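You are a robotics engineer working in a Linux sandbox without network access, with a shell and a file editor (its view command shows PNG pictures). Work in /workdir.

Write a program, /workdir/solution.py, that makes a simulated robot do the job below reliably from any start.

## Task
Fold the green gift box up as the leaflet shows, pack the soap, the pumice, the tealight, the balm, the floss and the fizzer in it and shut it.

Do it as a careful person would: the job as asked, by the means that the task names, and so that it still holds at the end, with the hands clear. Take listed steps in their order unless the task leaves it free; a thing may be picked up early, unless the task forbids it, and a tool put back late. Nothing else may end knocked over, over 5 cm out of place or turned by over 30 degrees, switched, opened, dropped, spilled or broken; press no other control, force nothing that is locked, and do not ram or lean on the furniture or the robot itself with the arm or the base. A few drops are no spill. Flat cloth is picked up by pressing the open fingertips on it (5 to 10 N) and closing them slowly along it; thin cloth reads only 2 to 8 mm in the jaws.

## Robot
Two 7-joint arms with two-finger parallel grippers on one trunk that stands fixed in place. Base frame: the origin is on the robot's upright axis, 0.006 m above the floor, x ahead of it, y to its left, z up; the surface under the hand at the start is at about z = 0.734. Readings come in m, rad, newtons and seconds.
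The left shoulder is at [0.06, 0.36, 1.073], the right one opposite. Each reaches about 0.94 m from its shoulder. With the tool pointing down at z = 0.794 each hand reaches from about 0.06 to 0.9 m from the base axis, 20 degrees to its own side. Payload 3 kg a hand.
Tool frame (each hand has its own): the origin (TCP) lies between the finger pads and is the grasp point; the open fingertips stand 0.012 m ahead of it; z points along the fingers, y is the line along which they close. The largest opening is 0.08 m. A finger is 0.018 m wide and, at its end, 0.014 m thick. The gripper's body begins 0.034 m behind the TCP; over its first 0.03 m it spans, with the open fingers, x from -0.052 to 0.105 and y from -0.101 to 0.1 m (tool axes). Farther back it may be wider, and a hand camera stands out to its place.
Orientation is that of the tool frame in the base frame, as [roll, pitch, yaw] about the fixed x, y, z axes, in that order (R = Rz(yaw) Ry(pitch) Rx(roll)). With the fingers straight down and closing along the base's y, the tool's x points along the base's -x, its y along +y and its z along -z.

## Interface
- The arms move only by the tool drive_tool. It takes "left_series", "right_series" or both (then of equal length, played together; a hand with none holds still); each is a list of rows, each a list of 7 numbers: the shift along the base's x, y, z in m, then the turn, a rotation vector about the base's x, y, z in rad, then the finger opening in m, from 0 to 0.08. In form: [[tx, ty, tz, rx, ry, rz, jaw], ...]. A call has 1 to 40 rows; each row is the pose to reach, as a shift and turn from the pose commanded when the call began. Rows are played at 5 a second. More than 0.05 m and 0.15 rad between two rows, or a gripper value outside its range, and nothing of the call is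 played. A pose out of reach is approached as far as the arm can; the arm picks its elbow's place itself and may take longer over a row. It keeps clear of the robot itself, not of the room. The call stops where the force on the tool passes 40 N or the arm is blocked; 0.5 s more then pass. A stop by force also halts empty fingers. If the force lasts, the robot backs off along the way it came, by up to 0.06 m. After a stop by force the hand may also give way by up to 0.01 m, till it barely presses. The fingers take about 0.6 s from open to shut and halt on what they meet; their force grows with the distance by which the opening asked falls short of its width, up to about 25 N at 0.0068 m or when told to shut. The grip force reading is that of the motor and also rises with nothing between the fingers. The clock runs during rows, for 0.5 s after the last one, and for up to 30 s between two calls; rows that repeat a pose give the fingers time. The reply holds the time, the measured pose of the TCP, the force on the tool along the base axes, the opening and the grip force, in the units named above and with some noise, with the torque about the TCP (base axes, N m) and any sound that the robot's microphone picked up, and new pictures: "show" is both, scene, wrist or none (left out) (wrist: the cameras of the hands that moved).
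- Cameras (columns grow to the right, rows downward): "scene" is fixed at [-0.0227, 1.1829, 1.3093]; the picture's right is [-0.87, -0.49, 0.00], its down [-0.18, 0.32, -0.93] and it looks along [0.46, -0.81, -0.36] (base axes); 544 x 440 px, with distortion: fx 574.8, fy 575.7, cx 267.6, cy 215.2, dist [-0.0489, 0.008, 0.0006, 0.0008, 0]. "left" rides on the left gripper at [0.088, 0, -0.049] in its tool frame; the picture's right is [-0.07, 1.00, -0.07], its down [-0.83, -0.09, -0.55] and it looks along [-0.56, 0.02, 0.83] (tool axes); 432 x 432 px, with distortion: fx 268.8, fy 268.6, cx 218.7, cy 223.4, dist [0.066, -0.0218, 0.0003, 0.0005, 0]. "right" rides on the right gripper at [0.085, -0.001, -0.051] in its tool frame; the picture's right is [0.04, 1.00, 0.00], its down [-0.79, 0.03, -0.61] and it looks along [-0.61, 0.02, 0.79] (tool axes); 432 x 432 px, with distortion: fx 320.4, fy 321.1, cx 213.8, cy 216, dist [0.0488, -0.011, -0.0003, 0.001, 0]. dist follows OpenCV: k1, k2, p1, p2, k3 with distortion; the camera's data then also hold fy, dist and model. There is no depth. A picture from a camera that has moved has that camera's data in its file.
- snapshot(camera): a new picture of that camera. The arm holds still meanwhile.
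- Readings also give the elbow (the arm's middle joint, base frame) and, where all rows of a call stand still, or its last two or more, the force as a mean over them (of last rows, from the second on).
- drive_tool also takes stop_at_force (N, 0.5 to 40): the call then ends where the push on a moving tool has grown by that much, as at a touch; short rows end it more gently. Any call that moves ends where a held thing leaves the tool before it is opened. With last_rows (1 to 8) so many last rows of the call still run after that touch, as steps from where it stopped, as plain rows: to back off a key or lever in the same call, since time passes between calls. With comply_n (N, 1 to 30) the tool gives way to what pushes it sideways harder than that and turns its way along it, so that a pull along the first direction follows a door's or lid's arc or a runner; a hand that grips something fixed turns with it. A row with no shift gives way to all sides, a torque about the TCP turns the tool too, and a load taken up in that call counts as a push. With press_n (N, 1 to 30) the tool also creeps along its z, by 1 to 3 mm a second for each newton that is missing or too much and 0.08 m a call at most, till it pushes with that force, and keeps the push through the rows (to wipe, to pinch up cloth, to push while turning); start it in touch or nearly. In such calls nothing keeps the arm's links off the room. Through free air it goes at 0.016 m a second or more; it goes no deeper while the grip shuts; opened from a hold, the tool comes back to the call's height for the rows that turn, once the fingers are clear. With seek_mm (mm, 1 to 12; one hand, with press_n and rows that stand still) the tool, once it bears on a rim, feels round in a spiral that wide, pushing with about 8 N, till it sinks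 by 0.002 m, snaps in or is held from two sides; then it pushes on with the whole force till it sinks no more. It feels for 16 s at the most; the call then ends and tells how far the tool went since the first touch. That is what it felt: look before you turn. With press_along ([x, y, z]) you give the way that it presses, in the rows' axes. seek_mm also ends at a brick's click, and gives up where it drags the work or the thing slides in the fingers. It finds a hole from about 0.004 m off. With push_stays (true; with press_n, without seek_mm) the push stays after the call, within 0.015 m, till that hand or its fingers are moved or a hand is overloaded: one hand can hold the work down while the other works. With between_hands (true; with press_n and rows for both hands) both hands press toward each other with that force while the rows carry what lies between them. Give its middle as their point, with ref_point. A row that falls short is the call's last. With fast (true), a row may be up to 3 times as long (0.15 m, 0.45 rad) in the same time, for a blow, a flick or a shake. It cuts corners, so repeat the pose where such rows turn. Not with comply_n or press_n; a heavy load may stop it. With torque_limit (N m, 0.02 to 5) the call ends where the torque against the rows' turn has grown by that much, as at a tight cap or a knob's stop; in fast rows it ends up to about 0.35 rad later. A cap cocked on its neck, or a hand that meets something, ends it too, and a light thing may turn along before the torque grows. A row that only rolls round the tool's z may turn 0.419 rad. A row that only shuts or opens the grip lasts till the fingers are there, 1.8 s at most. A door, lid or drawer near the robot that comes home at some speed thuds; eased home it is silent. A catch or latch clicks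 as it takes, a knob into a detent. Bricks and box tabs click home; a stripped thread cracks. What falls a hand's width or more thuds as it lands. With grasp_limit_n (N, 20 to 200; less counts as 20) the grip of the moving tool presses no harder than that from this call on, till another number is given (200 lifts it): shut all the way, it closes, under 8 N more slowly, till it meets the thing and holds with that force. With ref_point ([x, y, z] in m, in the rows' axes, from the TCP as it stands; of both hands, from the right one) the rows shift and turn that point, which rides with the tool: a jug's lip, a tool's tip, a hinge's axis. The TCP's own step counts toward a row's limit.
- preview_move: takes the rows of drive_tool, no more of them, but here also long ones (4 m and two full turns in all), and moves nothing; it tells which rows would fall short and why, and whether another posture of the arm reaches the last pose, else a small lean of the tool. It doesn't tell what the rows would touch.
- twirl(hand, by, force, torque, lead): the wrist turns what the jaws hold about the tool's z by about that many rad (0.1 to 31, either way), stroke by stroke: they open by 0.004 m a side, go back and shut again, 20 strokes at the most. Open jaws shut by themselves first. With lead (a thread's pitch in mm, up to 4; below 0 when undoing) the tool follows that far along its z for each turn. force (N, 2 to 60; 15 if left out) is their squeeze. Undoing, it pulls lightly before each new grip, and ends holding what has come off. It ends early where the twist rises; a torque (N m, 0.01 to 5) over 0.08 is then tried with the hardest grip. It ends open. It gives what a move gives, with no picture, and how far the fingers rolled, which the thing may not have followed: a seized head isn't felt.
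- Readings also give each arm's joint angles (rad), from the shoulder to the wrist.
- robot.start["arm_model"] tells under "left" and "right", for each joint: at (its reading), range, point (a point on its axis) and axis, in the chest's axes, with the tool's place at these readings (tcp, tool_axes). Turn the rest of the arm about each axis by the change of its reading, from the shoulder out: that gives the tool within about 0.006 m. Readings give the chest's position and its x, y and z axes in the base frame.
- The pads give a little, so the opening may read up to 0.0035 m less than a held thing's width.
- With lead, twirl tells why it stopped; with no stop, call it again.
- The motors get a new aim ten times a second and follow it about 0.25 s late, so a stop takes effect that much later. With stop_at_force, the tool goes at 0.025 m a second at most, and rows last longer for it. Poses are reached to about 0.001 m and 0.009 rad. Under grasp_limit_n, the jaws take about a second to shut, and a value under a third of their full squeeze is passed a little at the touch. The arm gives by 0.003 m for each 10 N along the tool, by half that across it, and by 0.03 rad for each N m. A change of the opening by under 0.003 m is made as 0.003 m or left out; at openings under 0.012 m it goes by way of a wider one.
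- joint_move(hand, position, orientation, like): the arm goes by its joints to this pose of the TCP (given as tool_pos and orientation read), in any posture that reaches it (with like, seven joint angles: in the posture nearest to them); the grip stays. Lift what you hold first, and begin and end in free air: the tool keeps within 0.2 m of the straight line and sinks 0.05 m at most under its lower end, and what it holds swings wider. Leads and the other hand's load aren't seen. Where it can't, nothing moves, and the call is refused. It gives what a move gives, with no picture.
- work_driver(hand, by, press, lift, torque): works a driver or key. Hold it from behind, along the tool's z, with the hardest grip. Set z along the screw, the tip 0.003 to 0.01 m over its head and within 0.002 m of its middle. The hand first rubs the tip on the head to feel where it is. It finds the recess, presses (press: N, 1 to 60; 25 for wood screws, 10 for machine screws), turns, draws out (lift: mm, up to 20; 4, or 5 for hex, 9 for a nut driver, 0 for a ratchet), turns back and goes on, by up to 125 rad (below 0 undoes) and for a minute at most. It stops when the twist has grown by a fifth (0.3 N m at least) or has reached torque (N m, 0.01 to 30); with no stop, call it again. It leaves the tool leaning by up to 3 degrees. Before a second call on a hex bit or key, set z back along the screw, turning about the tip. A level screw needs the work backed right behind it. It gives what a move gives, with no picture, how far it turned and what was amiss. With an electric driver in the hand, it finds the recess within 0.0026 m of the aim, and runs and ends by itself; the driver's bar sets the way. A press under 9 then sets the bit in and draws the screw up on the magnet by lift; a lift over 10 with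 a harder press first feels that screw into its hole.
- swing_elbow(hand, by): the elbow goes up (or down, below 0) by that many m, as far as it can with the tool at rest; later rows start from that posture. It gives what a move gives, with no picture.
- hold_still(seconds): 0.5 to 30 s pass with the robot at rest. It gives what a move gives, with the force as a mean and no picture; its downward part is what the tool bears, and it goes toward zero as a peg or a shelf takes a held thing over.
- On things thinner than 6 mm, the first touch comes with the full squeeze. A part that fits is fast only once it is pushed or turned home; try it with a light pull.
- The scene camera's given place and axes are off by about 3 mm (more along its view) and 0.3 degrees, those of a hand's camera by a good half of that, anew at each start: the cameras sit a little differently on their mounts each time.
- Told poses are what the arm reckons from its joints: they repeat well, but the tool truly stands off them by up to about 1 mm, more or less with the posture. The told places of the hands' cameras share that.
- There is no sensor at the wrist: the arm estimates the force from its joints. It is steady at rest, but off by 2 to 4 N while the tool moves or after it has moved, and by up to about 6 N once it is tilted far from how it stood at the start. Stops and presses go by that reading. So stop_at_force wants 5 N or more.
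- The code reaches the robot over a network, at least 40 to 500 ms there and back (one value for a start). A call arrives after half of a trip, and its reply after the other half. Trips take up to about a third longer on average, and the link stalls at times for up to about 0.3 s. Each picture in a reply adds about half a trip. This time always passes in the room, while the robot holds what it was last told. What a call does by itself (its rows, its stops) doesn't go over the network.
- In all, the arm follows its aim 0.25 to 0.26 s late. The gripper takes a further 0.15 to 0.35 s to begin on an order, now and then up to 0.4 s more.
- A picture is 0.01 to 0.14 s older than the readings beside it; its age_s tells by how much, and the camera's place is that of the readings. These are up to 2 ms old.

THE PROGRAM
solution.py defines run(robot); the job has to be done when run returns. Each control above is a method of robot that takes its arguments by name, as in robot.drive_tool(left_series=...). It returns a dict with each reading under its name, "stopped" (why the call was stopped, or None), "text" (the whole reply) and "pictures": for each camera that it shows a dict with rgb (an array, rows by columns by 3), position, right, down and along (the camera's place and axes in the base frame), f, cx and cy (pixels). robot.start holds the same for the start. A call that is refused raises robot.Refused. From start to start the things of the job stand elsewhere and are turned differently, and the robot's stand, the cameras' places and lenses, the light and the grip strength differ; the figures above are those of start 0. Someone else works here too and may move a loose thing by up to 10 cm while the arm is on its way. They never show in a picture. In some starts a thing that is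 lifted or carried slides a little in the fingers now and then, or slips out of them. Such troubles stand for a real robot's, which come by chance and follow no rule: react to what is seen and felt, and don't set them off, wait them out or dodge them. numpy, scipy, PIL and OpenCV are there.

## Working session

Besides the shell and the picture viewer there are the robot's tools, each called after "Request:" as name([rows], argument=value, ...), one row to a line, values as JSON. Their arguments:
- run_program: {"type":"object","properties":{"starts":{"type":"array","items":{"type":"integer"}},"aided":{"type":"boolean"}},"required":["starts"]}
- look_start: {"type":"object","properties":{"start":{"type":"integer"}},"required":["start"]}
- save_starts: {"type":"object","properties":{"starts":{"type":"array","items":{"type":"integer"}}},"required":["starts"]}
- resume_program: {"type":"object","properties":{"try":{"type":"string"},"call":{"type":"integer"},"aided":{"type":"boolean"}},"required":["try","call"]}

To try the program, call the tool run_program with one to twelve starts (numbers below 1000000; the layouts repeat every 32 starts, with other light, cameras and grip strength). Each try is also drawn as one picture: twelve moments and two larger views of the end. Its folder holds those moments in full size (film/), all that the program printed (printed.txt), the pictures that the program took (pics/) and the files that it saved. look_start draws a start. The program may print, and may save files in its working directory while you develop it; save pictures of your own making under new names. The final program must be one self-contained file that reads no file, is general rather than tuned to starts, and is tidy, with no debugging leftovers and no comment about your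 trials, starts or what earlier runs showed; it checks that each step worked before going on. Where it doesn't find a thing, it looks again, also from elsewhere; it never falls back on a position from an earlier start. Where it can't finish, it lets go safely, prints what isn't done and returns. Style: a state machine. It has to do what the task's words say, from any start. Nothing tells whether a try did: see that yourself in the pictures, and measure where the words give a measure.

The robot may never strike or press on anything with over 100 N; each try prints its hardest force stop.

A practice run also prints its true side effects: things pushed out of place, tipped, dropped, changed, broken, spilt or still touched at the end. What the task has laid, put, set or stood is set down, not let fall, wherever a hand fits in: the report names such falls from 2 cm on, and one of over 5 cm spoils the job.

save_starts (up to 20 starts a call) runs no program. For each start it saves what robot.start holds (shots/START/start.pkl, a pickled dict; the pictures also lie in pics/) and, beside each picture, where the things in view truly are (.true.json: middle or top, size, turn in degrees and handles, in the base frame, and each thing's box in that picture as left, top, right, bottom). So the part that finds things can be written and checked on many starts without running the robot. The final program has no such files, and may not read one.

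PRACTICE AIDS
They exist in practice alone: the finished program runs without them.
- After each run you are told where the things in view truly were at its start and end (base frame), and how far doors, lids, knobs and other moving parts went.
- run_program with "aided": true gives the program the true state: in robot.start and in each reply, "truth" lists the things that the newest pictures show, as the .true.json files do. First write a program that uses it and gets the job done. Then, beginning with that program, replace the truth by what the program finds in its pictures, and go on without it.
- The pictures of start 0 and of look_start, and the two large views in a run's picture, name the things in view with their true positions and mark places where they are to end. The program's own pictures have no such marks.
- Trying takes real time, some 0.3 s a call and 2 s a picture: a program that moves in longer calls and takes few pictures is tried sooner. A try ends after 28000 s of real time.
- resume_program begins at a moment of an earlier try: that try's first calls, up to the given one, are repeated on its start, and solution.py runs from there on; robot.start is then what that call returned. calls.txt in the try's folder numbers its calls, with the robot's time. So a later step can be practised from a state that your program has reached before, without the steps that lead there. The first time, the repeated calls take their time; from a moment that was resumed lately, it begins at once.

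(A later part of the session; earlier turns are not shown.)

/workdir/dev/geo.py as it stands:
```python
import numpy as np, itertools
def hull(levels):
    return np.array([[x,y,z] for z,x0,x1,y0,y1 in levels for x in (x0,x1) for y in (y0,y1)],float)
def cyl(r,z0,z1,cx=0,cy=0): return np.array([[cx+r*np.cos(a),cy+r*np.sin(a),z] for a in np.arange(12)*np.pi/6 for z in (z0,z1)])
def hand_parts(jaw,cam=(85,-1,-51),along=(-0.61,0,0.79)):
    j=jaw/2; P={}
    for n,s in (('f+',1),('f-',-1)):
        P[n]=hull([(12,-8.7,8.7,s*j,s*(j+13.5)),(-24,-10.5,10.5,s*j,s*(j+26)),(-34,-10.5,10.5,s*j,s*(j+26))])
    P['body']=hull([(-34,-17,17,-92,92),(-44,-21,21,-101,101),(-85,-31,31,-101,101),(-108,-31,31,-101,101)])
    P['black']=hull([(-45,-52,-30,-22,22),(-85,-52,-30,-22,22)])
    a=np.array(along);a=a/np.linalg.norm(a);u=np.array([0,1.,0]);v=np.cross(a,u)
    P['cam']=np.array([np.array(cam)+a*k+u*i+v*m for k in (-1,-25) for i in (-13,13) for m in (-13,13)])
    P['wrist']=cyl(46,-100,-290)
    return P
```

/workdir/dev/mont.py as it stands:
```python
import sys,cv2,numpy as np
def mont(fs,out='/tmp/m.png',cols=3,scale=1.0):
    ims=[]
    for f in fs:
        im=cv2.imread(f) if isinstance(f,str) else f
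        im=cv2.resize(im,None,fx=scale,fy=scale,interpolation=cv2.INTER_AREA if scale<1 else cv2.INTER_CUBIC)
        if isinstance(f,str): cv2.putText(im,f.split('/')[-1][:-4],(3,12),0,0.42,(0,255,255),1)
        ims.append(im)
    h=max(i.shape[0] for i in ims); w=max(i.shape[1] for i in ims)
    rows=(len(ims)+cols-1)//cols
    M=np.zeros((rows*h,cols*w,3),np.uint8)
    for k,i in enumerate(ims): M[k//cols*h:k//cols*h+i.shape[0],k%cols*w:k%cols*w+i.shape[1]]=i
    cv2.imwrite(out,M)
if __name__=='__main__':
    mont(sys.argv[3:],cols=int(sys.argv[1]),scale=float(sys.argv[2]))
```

View /tmp/m.png

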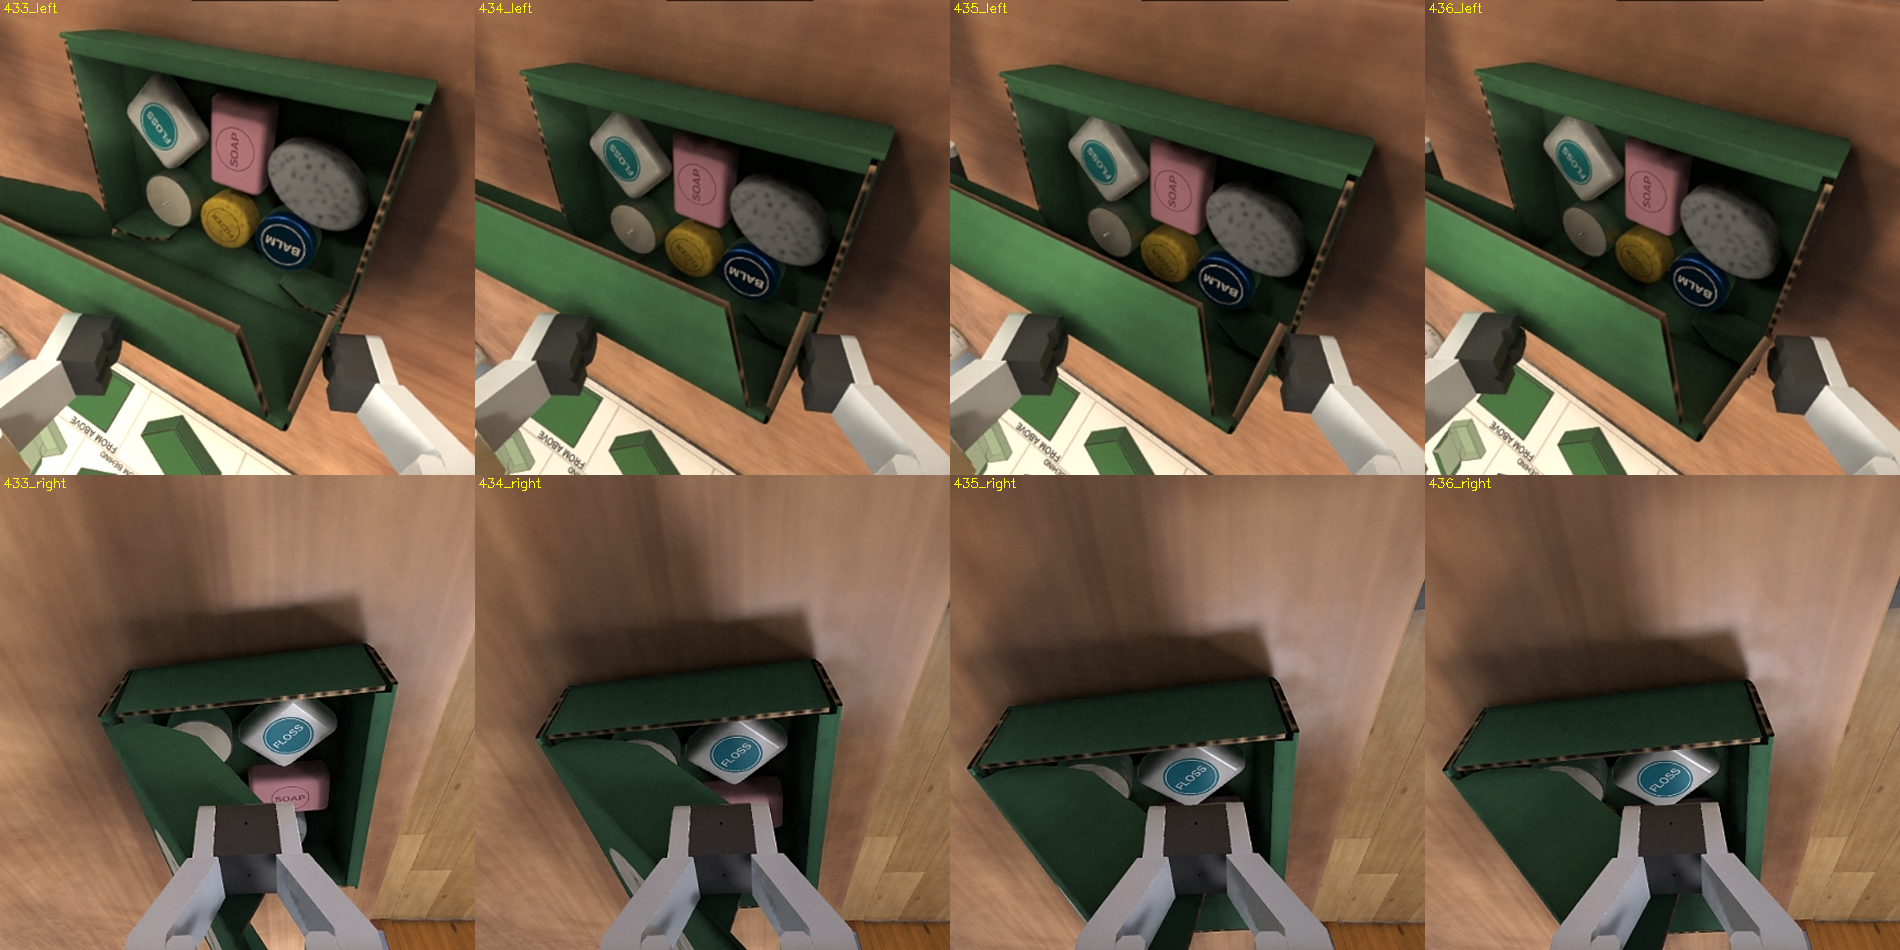

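View /tmp/m2.png

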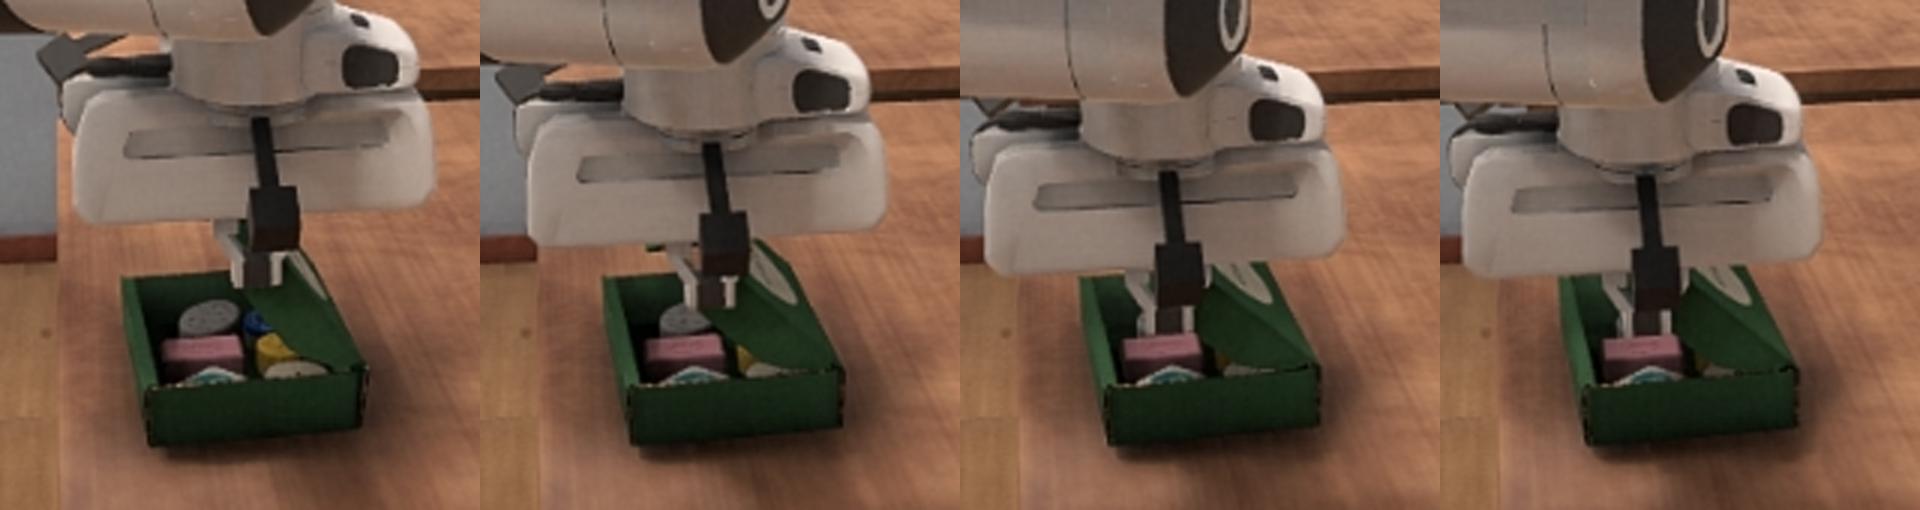

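```bash
cd /workdir; grep -n -i "wing" dev/sim.py | head; cat dev/st5.py | head -60; printf "import sys; sys.path.insert(0,'/workdir/dev')\nimport p1026\ndef run(robot): p1026.run(robot,((54,21),(54,23),(54,25),(48,25),(44,25),(40,25),(34,25),(24,25),(23,8)))\n" > solution.py
```

```text
21:    PARTS[n+' lid wing']=('lid',(k*86.7,160),(0,-k,0),[mir([(86.7,213),(116,202),(116,141),(108,126),(99,114),(92,109),(86.7,107.5)],k)],105)
129:        col=np.array((120,170,210) if n=='table' else (220,200,200) if ':' in n else (60,120,230) if 'ear' in n else (200,170,40) if 'wing' in n or 'flap' in n or 'inner' in n else (90,190,80))
from st import *
from multiprocessing import Pool
def one(x):
    mu,ba,li,e=x
    a=make(ba,li,mu=mu); r=a.robot; r.top[r.names.index('back wall')]=np.radians(90); r.step(300); b=a.box(); b=b.folded(dict(back=b.folds['back']-.76*e,lid=b.folds['lid']+e)); lower_lid(a,b,-1); tuck_flap(a,b,-1); press_lid(a,b,-1)
    f=a.box().folds; return '+' if min(f[n] for n in LID)>80 else '-'
for e in (0,-6,6):
  print(e,''.join(Pool(2).map(one,[(mu,ba,li,e) for mu in (.3,.4,.5) for ba,li in ((33,0),(15,27),(36,35),(44,47),(44,54))])))
a=make(40,40); b=a.box(); g=Frame(b.point(80,-10),b.yaw-45); a.go({k:b.side(k,110,50,195) for k in SIDE}); main.draw(a,b,[b.toward(g,s) for s in np.linspace(0,1,11)]); print(a.log)
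```

Request:
resume_program(try="086_start1026", call=377, aided=true)

```text
start 1026: the program ran to its end; ended at 776 s after 12 calls; force stops 0; side effects: gift lid is still touched; picture: runs/088_start1026/film.png
truly, at the start (base frame, m): green gift box middle [0.565, -0.05, 0.744], turned -91.0 degrees; soap middle [0.594, -0.245, 0.751], turned -68.0 degrees; green gift box inside top [0.567, -0.05, 0.745], turned -91.0 degrees; pumice middle [0.498, -0.224, 0.752], turned -56.0 degrees; tealight middle [0.531, -0.448, 0.751], turned 33.0 degrees; balm middle [0.578, 0.2, 0.752], turned -120.0 degrees; floss middle [0.712, 0.224, 0.751], turned -158.0 degrees; fizzer middle [0.531, 0.302, 0.752], turned -125.0 degrees; green gift box left front ear middle [0.482, 0.062, 0.744], turned to 0.0 degrees (shut 90.0, open 0.0); green gift box left side middle [0.567, 0.061, 0.744], turned to 0.0 degrees (shut 90.0, open 0.0); green gift box left back ear middle [0.649, 0.059, 0.744], turned to 0.0 degrees (shut 90.0, open 0.0); green gift box front wall middle [0.482, -0.049, 0.744], turned to -0.0 degrees (shut 90.0, open 0.0); green gift box wall top middle [0.459, -0.048, 0.744], turned to -0.0 degrees (shut 90.0, open 0.0); green gift box inner wall middle [0.437, -0.048, 0.744], turned to 0.0 degrees (shut 90.0, open 0.0); green gift box left lid wing middle [0.73, 0.048, 0.744], turned to 0.0 degrees (shut 90.0, open 0.0); green gift box back wall middle [0.648, -0.051, 0.744], turned to -0.0 degrees (shut 90.0, open 0.0)
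truly, at the end (base frame, m): green gift box middle [0.511, 0.004, 0.744], turned -90.0 degrees; soap middle [0.491, 0.009, 0.754], turned 179.0 degrees; pumice middle [0.501, 0.058, 0.755], turned -116.0 degrees; balm middle [0.544, 0.046, 0.755], turned -95.0 degrees; floss middle [0.491, -0.046, 0.754], turned -136.0 degrees; green gift box right lid wing middle [0.513, -0.084, 0.794], turned to 88.2 degrees (shut 90.0, open 0.0); green gift box left lid wing middle [0.513, 0.091, 0.794], turned to 89.3 degrees (shut 90.0, open 0.0); green gift box right side middle [0.512, -0.088, 0.763], turned to 90.9 degrees (shut 90.0, open 0.0); green gift box lid flap middle [0.454, 0.003, 0.821], turned to 55.8 degrees (shut 90.0, open 0.0); green gift box left side middle [0.511, 0.094, 0.763], turned to 91.8 degrees (shut 90.0, open 0.0); green gift box wall top middle [0.45, 0.003, 0.781], turned to 94.9 degrees (shut 90.0, open 0.0); green gift box lid middle [0.521, 0.004, 0.805], turned to 65.8 degrees (shut 90.0, open 0.0); green gift box inner wall middle [0.454, 0.003, 0.762], turned to 84.0 degrees (shut 90.0, open 0.0); green gift box front wall middle [0.447, 0.003, 0.763], turned to 89.3 degrees (shut 90.0, open 0.0); green gift box right back ear middle [0.572, -0.066, 0.762], turned to 90.0 degrees (shut 90.0, open 0.0); green gift box left back ear middle [0.572, 0.073, 0.762], turned to 90.0 degrees (shut 90.0, open 0.0)
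truly, parts that move: green gift box left front ear turns from 90 (shut) to 0 (open) degrees: 0 at the start, 0 to 89.5 on the way, 89.5 at the end; green gift box left side turns from 90 (shut) to 0 (open) degrees: 0 at the start, 0 to 91.8 on the way, 91.8 at the end; green gift box left back ear turns from 90 (shut) to 0 (open) degrees: 0 at the start, 0 to 90 on the way, 90 at the end; green gift box front wall turns from 90 (shut) to 0 (open) degrees: -0 at the start, -0 to 89.3 on the way, 89.3 at the end; green gift box wall top turns from 90 (shut) to 0 (open) degrees: -0 at the start, -0 to 95 on the way, 94.9 at the end; green gift box inner wall turns from 90 (shut) to 0 (open) degrees: 0 at the start, 0 to 84 on the way, 84 at the end; green gift box left lid wing turns from 90 (shut) to 0 (open) degrees: 0 at the start, 0 to 112.7 on the way, 89.3 at the end; green gift box back wall turns from 90 (shut) to 0 (open) degrees: -0 at the start, -0 to 90.7 on the way, 90.7 at the end
```

```bash
cd /workdir; cp dev/final086.py solution.py; cat runs/088_start1026/log.txt | tail -10
```

```text
fizzer [ 1.4 34.  13. ] [0.039, 0.039, 0.019] -39.0 0
(54, 21) 4 rw94 lw88 fl57 li40 rs91 rbe90 ls92 lfe90 [0.511, -0.002, 0.744] -90.0 0 left F[-5  0  3] [-64.7  -5.5 134.3] right F[6 1 1] [ 96.6   2.7 115.9]
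(54, 23) 5 rw94 lw93 fl56 li40 rs91 rbe90 ls92 to95 [0.512, -0.001, 0.744] -89.0 0 left F[-8  0  3] [-62.9  -5.  133.9] right F[9 1 1] [ 96.6   0.2 116. ]
(54, 25) 6 rw94 fl56 lw103 li40 rs91 rbe90 ls92 to95 [0.512, 0.0, 0.744] -89.0 0 left F[-9  0  2] [-60.5  -4.9 134. ] right F[10  0  2] [ 96.2   0.5 115.7]
(48, 25) 7 rw94 fl56 lw109 li44 rs91 ls92 to95 lfe90 [0.513, 0.001, 0.744] -89.0 0 left F[-8  1  2] [-58.9 -15.4 125.9] right F[9 1 2] [ 95.9 -10.2 108.5]
(44, 25) 8 rw94 fl56 lw110 li46 rs91 ls92 to95 lfe90 [0.514, 0.002, 0.744] -89.0 0 left F[-5  0  1] [-58.7 -21.4 119.7] right F[6 2 3] [ 96.1 -17.2 103.1]
(40, 25) 9 rw94 fl56 lw113 rs91 li49 to95 lfe90 ls92 [0.514, 0.003, 0.744] -89.0 0 left F[-6  1  1] [-56.8 -26.5 113.2] right F[5 3 3] [ 96.5 -22.6  97.1]
(34, 25) 10 rw94 fl56 lw113 rs91 li55 lfe90 to95 ls92 [0.513, 0.003, 0.744] -89.0 0 left F[-4  1  0] [-57.1 -32.2 103.4] right F[4 0 3] [ 96.1 -29.7  87.3]
(24, 25) 11 rw93 fl56 lw112 rs91 to95 li65 ls92 in84 fr89 rbe90 lbe90 ba91 [0.511, 0.004, 0.744] -90.0 0 left F[-4  1  0] [-55.7 -39.9  86.1] right F[5 2 4] [ 96.6 -35.5  69.9]
(23, 8) 12 rw88 lw89 rs91 fl56 ls92 to95 li66 in84 fr89 rbe90 lbe90 [0.511, 0.004, 0.744] -90.0 0 left F[-1  0 -1] [-71.2 -40.7  83.9] right F[0 1 2] [112.9 -37.2  67.3]
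```

```bash
cd /workdir; printf "import sys; sys.path.insert(0,'/workdir/dev')\nimport p1026\ndef run(robot): p1026.run(robot,())\n" > solution.py
```

```text
(no output)
```

Request:
resume_program(try="086_start1026", call=414, aided=true)

```text
start 1026: the program ran to its end; ended at 844 s after 3 calls; force stops 3, the hardest at 43 N; side effects: gift lid is still touched; gift right dust is still touched; gift left dust is still touched; picture: runs/089_start1026/film.png
truly, at the start (base frame, m): green gift box middle [0.565, -0.05, 0.744], turned -91.0 degrees; soap middle [0.594, -0.245, 0.751], turned -68.0 degrees; green gift box inside top [0.567, -0.05, 0.745], turned -91.0 degrees; pumice middle [0.498, -0.224, 0.752], turned -56.0 degrees; tealight middle [0.531, -0.448, 0.751], turned 33.0 degrees; balm middle [0.578, 0.2, 0.752], turned -120.0 degrees; floss middle [0.712, 0.224, 0.751], turned -158.0 degrees; fizzer middle [0.531, 0.302, 0.752], turned -125.0 degrees; green gift box left front ear middle [0.482, 0.062, 0.744], turned to 0.0 degrees (shut 90.0, open 0.0); green gift box left side middle [0.567, 0.061, 0.744], turned to 0.0 degrees (shut 90.0, open 0.0); green gift box left back ear middle [0.649, 0.059, 0.744], turned to 0.0 degrees (shut 90.0, open 0.0); green gift box front wall middle [0.482, -0.049, 0.744], turned to -0.0 degrees (shut 90.0, open 0.0); green gift box wall top middle [0.459, -0.048, 0.744], turned to -0.0 degrees (shut 90.0, open 0.0); green gift box inner wall middle [0.437, -0.048, 0.744], turned to 0.0 degrees (shut 90.0, open 0.0); green gift box left lid wing middle [0.73, 0.048, 0.744], turned to 0.0 degrees (shut 90.0, open 0.0); green gift box back wall middle [0.648, -0.051, 0.744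], turned to -0.0 degrees (shut 90.0, open 0.0)
truly, at the end (base frame, m): green gift box middle [0.511, 0.018, 0.744], turned -89.0 degrees; soap middle [0.492, 0.022, 0.754], turned 179.0 degrees; green gift box inside top [0.512, 0.018, 0.745], turned -89.0 degrees; pumice middle [0.5, 0.072, 0.755], turned -115.0 degrees; tealight middle [0.533, -0.041, 0.754], turned -38.0 degrees; balm middle [0.54, 0.059, 0.755], turned -93.0 degrees; floss middle [0.486, -0.043, 0.754], turned -156.0 degrees; fizzer middle [0.546, 0.016, 0.755], turned -128.0 degrees; green gift box left lid wing middle [0.524, 0.105, 0.806], turned to 89.6 degrees (shut 90.0, open 0.0); green gift box right lid wing middle [0.526, -0.069, 0.806], turned to 89.6 degrees (shut 90.0, open 0.0); green gift box left side middle [0.51, 0.109, 0.763], turned to 92.0 degrees (shut 90.0, open 0.0); green gift box lid flap middle [0.474, 0.018, 0.846], turned to 55.8 degrees (shut 90.0, open 0.0); green gift box lid middle [0.536, 0.018, 0.816], turned to 66.5 degrees (shut 90.0, open 0.0); green gift box right side middle [0.512, -0.073, 0.763], turned to 92.0 degrees (shut 90.0, open 0.0); green gift box right front ear middle [0.451, -0.05, 0.762], turned to 89.5 degrees (shut 90.0, open 0.0); green gift box wall top middle [0.45, 0.018, 0.781], turned to 94.2 degrees (shut 90.0, open 0.0)
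truly, parts that move: green gift box left front ear turns from 90 (shut) to 0 (open) degrees: 0 at the start, 0 to 89.5 on the way, 89.5 at the end; green gift box left side turns from 90 (shut) to 0 (open) degrees: 0 at the start, 0 to 92.1 on the way, 92 at the end; green gift box left back ear turns from 90 (shut) to 0 (open) degrees: 0 at the start, 0 to 90.5 on the way, 89.7 at the end; green gift box front wall turns from 90 (shut) to 0 (open) degrees: -0 at the start, -0 to 89.3 on the way, 89.3 at the end; green gift box wall top turns from 90 (shut) to 0 (open) degrees: -0 at the start, -0 to 95 on the way, 94.2 at the end; green gift box inner wall turns from 90 (shut) to 0 (open) degrees: 0 at the start, 0 to 84.7 on the way, 84.7 at the end; green gift box left lid wing turns from 90 (shut) to 0 (open) degrees: 0 at the start, 0 to 90.6 on the way, 89.6 at the end; green gift box back wall turns from 90 (shut) to 0 (open) degrees: -0 at the start, -0 to -0 on the way, -0 at the end
```

```bash
cd /workdir; cp dev/final086.py solution.py; cat runs/089_start1026/log.txt | tail -10; python dev/mont.py 3 1.4 runs/089_start1026/pics/*.png
```

```text
3 lw90 rw90 ls92 fl56 lfe90 li66 rs92 lbe90 to94 in85 fr89 rbe91 rfe90 [0.511, 0.018, 0.744] -89.0 0 left F[-1  0  0] [-101.2  -15.5   74.5] right F[0 2 3] [ 60.5 -17.8 103.8]
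k 1
soap [ -4.3 -18.9  12. ] [0.052, 0.035, 0.018] 268.0 0
pumice [-54.2 -10.1  13. ] [0.06, 0.04, 0.019] -26.0 0
tealight [59.4 21.  12. ] [0.041, 0.041, 0.017] 51.0 0
balm [-40.5  29.7  13. ] [0.04, 0.04, 0.019] -4.0 0
floss [ 60.6 -26.1  12. ] [0.047, 0.041, 0.017] -67.0 0
fizzer [ 2.6 35.  13. ] [0.039, 0.039, 0.019] -39.0 0
```

View /tmp/m.png

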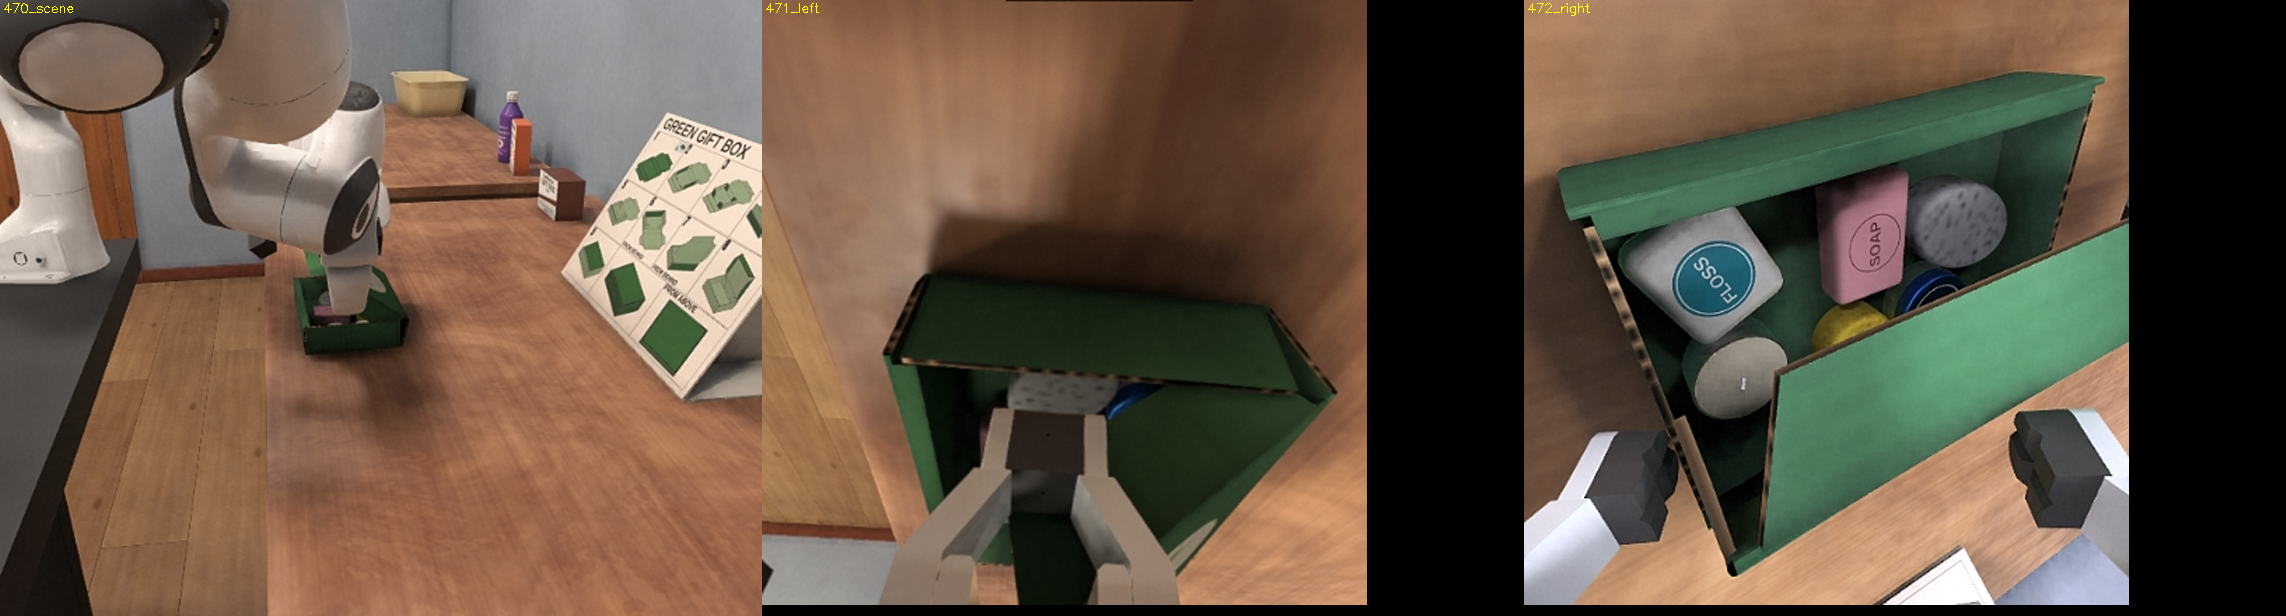

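```bash
cd /workdir; md5sum solution.py dev/final086.py; ls runs | tail -3; cat dev/ed.py; cat dev/s; cat dev/exp3.py; cat dev/st.py; grep -h "lower_lid\|shut_lid:" runs/0{74,75,77,83,85}_*/log.txt | awk '{printf "%s | ", $0} END {print ""}' | cut -c1-3000
```

```text
ff7e80531a6cf59c6c9628b772ee6e62  solution.py
ff7e80531a6cf59c6c9628b772ee6e62  dev/final086.py
087_start1026
088_start1026
089_start1026
def sub(f,a,b):
    import glob
    f=glob.glob(f'/workdir/src/{f}_*.py')[0] if len(f)==1 else '/workdir/'+f
    s=open(f).read(); assert s.count(a)==1,(f,s.count(a),a); open(f,'w').write(s.replace(a,b))
def between(f,a,b,new):
    import glob
    f=glob.glob(f'/workdir/src/{f}_*.py')[0] if len(f)==1 else '/workdir/'+f
    s=open(f).read(); i=s.index(a); j=s.index(b,i+1); open(f,'w').write(s[:i]+new+s[j:])
#!/usr/bin/env python3
# short log: only unusual lines.  s [n runs | run names]
import sys,os,re
R='/workdir/runs/'; a=sys.argv[1:] or ['1']; ds=sorted(os.listdir(R))
ds=ds[-int(a[0]):] if len(a[0])<3 else [d for d in ds if d[:3] in a]
for d in ds:
    print('==',d); out=[]
    for l in open(R+d+'/log.txt'):
        if 'roll_front' in l and 'LEFT' in l: continue
        l=l.rstrip(); m=re.search(r'> (\w+) (\d+) t\d+  box sup ([\d.]+)(?: err \[\s*(\S+)\s+(\S+)\s*\] (\S+))? at',l)
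        if m:
            bad=float(m[3])<.68 or m[4] and (max(abs(float(m[4])),abs(float(m[5])))>3.5 or abs(float(m[6]))>1.5) or any(abs(int(x)-int(y))>(30 if n in('to','in','fl') else 14) for n,x,y in re.findall(r'(\w+) (-?\d+)/(-?\d+)',l)) or m[1]=='check_lid'
            out.append('\n'+l+'\n' if bad else ''.join(re.findall(r'\[-?1 err [^]]*\]\]',l))+m[2]); continue
        m=re.search(r'  (\w+) (-?1)? F (\d+) (\d+) ?(.*)$',l)
        if m:
            if m[1]!='set_down' or max(int(m[3]),int(m[4]))>6: out.append(''.join(re.findall(r'> \w+ (\d+) ',l))+m[1].upper()[:6]+(m[2] or '')+(f'(F{m[3]},{m[4]})' if max(int(m[3]),int(m[4]))>24 or m[1]=='set_down' else '')+(f'={m[5]}' if m[5] else ''))
            continue
        m=re.match(r'  slot .* room (\S+)',l)
        if m and float(m[1])>1: continue
        if l.startswith('  saw') or l.startswith('  in:'):
            ps=re.findall(r'(\w+) ([\d.]+) e\[\s*(\S+)\s+(\S+)\s*\]([^;]*)',l)
            bad=[' '.join(p) for p in ps if float(p[1])<.45 or max(abs(float(p[2])),abs(float(p[3])))>3.5 or 'TILT' in p[4] or '(' in p[4] or re.search(r'r(-\d+|0)\b',p[4])]
            if l.startswith('  saw'): out.append(l[6:10])
            if bad: out.append('{'+';'.join(bad)+'}')
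            continue
        l=l.replace('; the commanded pose is now the measured one','').replace(' (the readings are from after the stop)','').replace('the force on the tool passed its limit','F').replace('> find_box 0 t0','').replace("'",'')
        out.append('click' if 'click' in l else '\n'+l[:260]+'\n')
    print(re.sub(r'\n *\n','\n',' '.join(out)).strip())
import shim,main,sys
from main import *
N=[0]; go=Arms.go; SPIN=[0]
def g(self,paths,step=30,*a,**kw):
    f=sys._getframe(1)
    if f.f_code.co_name=='lower_lid' and step==4 and not N[0]:
        N[0]=1; L=f.f_locals; k=L['k']; go(self,{k:[L['on_ridge'](s,-6) for s in (44,34,25)],-k:L['on_wing'](54,-43)},4,wait=10); raise Trouble('on purpose')
    go(self,paths,step,*a,**kw)
Arms.go=g
lg=Job.let_go
def let(self):
    lg(self)
    if SPIN[0]:
        b=self.box; g=Frame(b.point(-60*np.sign(SPIN[0]),40),b.yaw+SPIN[0]); SPIN[0]=0; self.hover(); draw(self.arms,b,[b.toward(g,s) for s in np.linspace(0,1,11)])
Job.let_go=let
import main,sys,time
from main import *
from sim import Fake,draw
from mont import mont
np.set_printoptions(precision=1,suppress=True,linewidth=200)
NAME={'front wall':'front','wall top':'top','inner wall':'inner','back wall':'back','lid flap':'flap','left lid wing':'left wing','right lid wing':'right wing'}
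class A(Arms):
    def __init__(s,r):
        s.robot=r; s.reply=r.start; s.sounds=''; s.postures=ELBOWS_UP; s.load=None; s.wide_errors=dict.fromkeys(SIDE,np.zeros(3))
        s.aim={-1:pose((0,0,0),90),1:pose((0,0,0),270)}; s.aim={k:s.measured(k) for k in SIDE}; s.log=[]; s.v=False
    def play(s,rows,options):
        Arms.play(s,rows,dict(options,show='x')); b=s.box(); f=b.folds
        l=f"{sys._getframe(2).f_code.co_name[:5]} ba{f['back']:.0f} li{f['lid']:.0f} fl{f['flap']:.0f} w{f['left wing']:.0f},{f['right wing']:.0f} {s.b0.local(b.origin)[:2].round()} {b.yaw+90:.0f}"
        s.log.append(l)
        if s.v: print(l,s.robot.contacts(1.5))
    def box(s):
        T=s.robot.reply()['truth']; c=np.array(T[0]['centre'])*1000
        return Box((c[0],c[1],s.robot.z),T[0]['yaw']).folded({NAME.get(t['name'],t['name']):t['now'] for t in T[1:]})
def make(back=33,lid=0,flap=56,wing=56,mu=0.35,load=0.15,**kw):
    F={'left side':(90,86),'right side':(90,86),'front wall':(89,80),'wall top':(90,90),'inner wall':(90,90),'back wall':back,'lid':lid,'lid flap':flap,'left lid wing':wing,'right lid wing':wing}
    F|={f'{s} {e} ear':89 for s in('left','right') for e in('front','back')}
    r=Fake(c=(500,0),edge=392,mu=mu,folds=F,load=load,**kw); a=A(r); a.b0=a.box(); return a
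def film(a,idx=None,az=90,el=0,cols=4):
    fr=a.robot.frames; mont([draw(fr[i],a.b0.point(0,30,80),az,el,320,260,0.95) for i in (idx or range(len(fr)))],cols=cols)
if __name__=='__main__':
    for ba,li in ((33,0),(21,21),(36,35),(44,45),(15,27)):
        t=time.time(); a=make(ba,li); b=a.box(); lower_lid(a,b,-1); tuck_flap(a,b,-1); press_lid(a,b,-1)
        print(ba,li,round(time.time()-t),*[a.log[i] for i in (2,3,4,-1)],sep=' | ')
> shut_lid 384 t810  lower_lid -1 F 6 30  | > shut_lid 402 t820  lower_lid 1 F 29 6  | > shut_lid 374 t847  lower_lid -1 F 7 34  | > shut_lid 379 t828  lower_lid 1 F 26 6  | > shut_lid 359 t742  lower_lid 1 F 30 9  | > shut_lid 387 t876  lower_lid 1 F 27 7  | > shut_lid 380 t751  lower_lid -1 F 7 26  | > shut_lid 415 t940  lower_lid -1 F 7 31  | > shut_lid 425 t968  lower_lid -1 F 4 29  | shut_lid: stopped in row 15 (right hand): the force on the tool passed its limit at 57 N (the readings are from after the stop); the commanded pose is now the measured one | > shut_lid 455 t1048  lower_lid 1 F 31 3  | > shut_lid 476 t1106  lower_lid 1 F 28 3  | > shut_lid 360 t757  lower_lid -1 F 6 29  | > shut_lid 383 t758  lower_lid 1 F 29 5  | > shut_lid 450 t1034  lower_lid -1 F 6 28  | > shut_lid 374 t798  lower_lid 1 F 25 5  | > shut_lid 398 t821  lower_lid -1 F 5 28  | > shut_lid 400 t862  lower_lid 1 F 30 7  | > shut_lid 429 t906  lower_lid 1 F 25 5  | > shut_lid 469 t1036  lower_lid -1 F 6 30  | > shut_lid 413 t904  lower_lid -1 F 5 33  | > shut_lid 417 t825  lower_lid -1 F 7 27  | > shut_lid 402 t920  lower_lid -1 F 6 28  | > shut_lid 388 t847  lower_lid -1 F 9 31  | > shut_lid 424 t874  lower_lid -1 F 8 29  | > shut_lid 403 t959  lower_lid -1 F 6 27  | > shut_lid 369 t902  lower_lid -1 F 6 28  | > shut_lid 455 t925  lower_lid 1 F 28 7  | > shut_lid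 482 t1030  lower_lid 1 F 29 6  | > shut_lid 346 t828  lower_lid 1 F 28 5  | > shut_lid 359 t725  lower_lid -1 F 6 28  | > shut_lid 366 t766  lower_lid 1 F 32 4  | > shut_lid 394 t822  lower_lid -1 F 5 32  | > shut_lid 369 t905  lower_lid -1 F 5 31  | > shut_lid 410 t847  lower_lid -1 F 5 28  | > shut_lid 389 t816  lower_lid -1 F 6 29  | > shut_lid 395 t794  lower_lid 1 F 29 6  | > shut_lid 416 t840  lower_lid 1 F 29 5  | > shut_lid 388 t834  lower_lid 1 F 28 6  | > shut_lid 358 t723  lower_lid 1 F 27 10  | > shut_lid 369 t764  lower_lid 1 F 30 6  | > shut_lid 382 t780  lower_lid -1 F 7 28  | > shut_lid 437 t882  lower_lid 1 F 27 8  | 
```

```bash
cd /workdir; grep -h "margin" runs/*/log.txt | grep lower_lid | cut -c1-220 | head -20; grep -n "^def " dev/kin.py; sed -n 1,60p dev/k9.py
```

```text
4:def rot(a,t):
46:def hover(b):
48:def all_strokes():
52:def report(a):
63:def record(b,f):
65:def family(k,p,arcs,like=(15,0,10,140,0,42,-60)):
73:def follow(k,rows,q):
80:def cell(Q,E,m): return f"{'X' if E.max()>2e-3 else ' '}{m.min(0).argmin()+1}:{m.min():2.0f}/{np.degrees(np.abs(np.diff(Q,axis=0))).max():2.0f}"
83:def spheres(k,q):
86:def clear(qa,qb):
88:def sph(k,Q): return np.array([spheres(k,q) for q in Q])
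89:def clears(A,B): return (np.linalg.norm(A[:,:,None]-B[:,None],axis=3)-RAD[:,None]-RAD).min((1,2))
90:def swivel(k,q):
92:def swivelled(k,p,psi):
99:def column(k,S):
102:def own(k,q):
from kin import *
S={s[0]:s for s in all_strokes()}
for name,k in (('side L',-1),('ears R',1),('roll',-1),('shut',-1),('shut',1),('wing',1)):
  _,depth,folds,f=S[name]; o=[]
  for ex in (325,350,375,400):
    for yaw in (-7,7):
      for lat in range(0,161,20):
        E=Frame((ex,0,745),-90-k*yaw); b=Box(E.point(-k*lat,depth),E.yaw).folded(folds); a=record(b,f); Q=follow(k,a.rows,swivelled(k,a.rows[0][k],54))[0]
        if min(own(k,q)[0] for q in Q[np.argsort(-Q[:,3])[:12]])>=35: break
      o.append(f'{ex},{yaw}: {lat} d{np.linalg.norm(from_shoulder(k,E.point(k*(240-lat),-30))):.0f};')
  print(name,k,*o)
```

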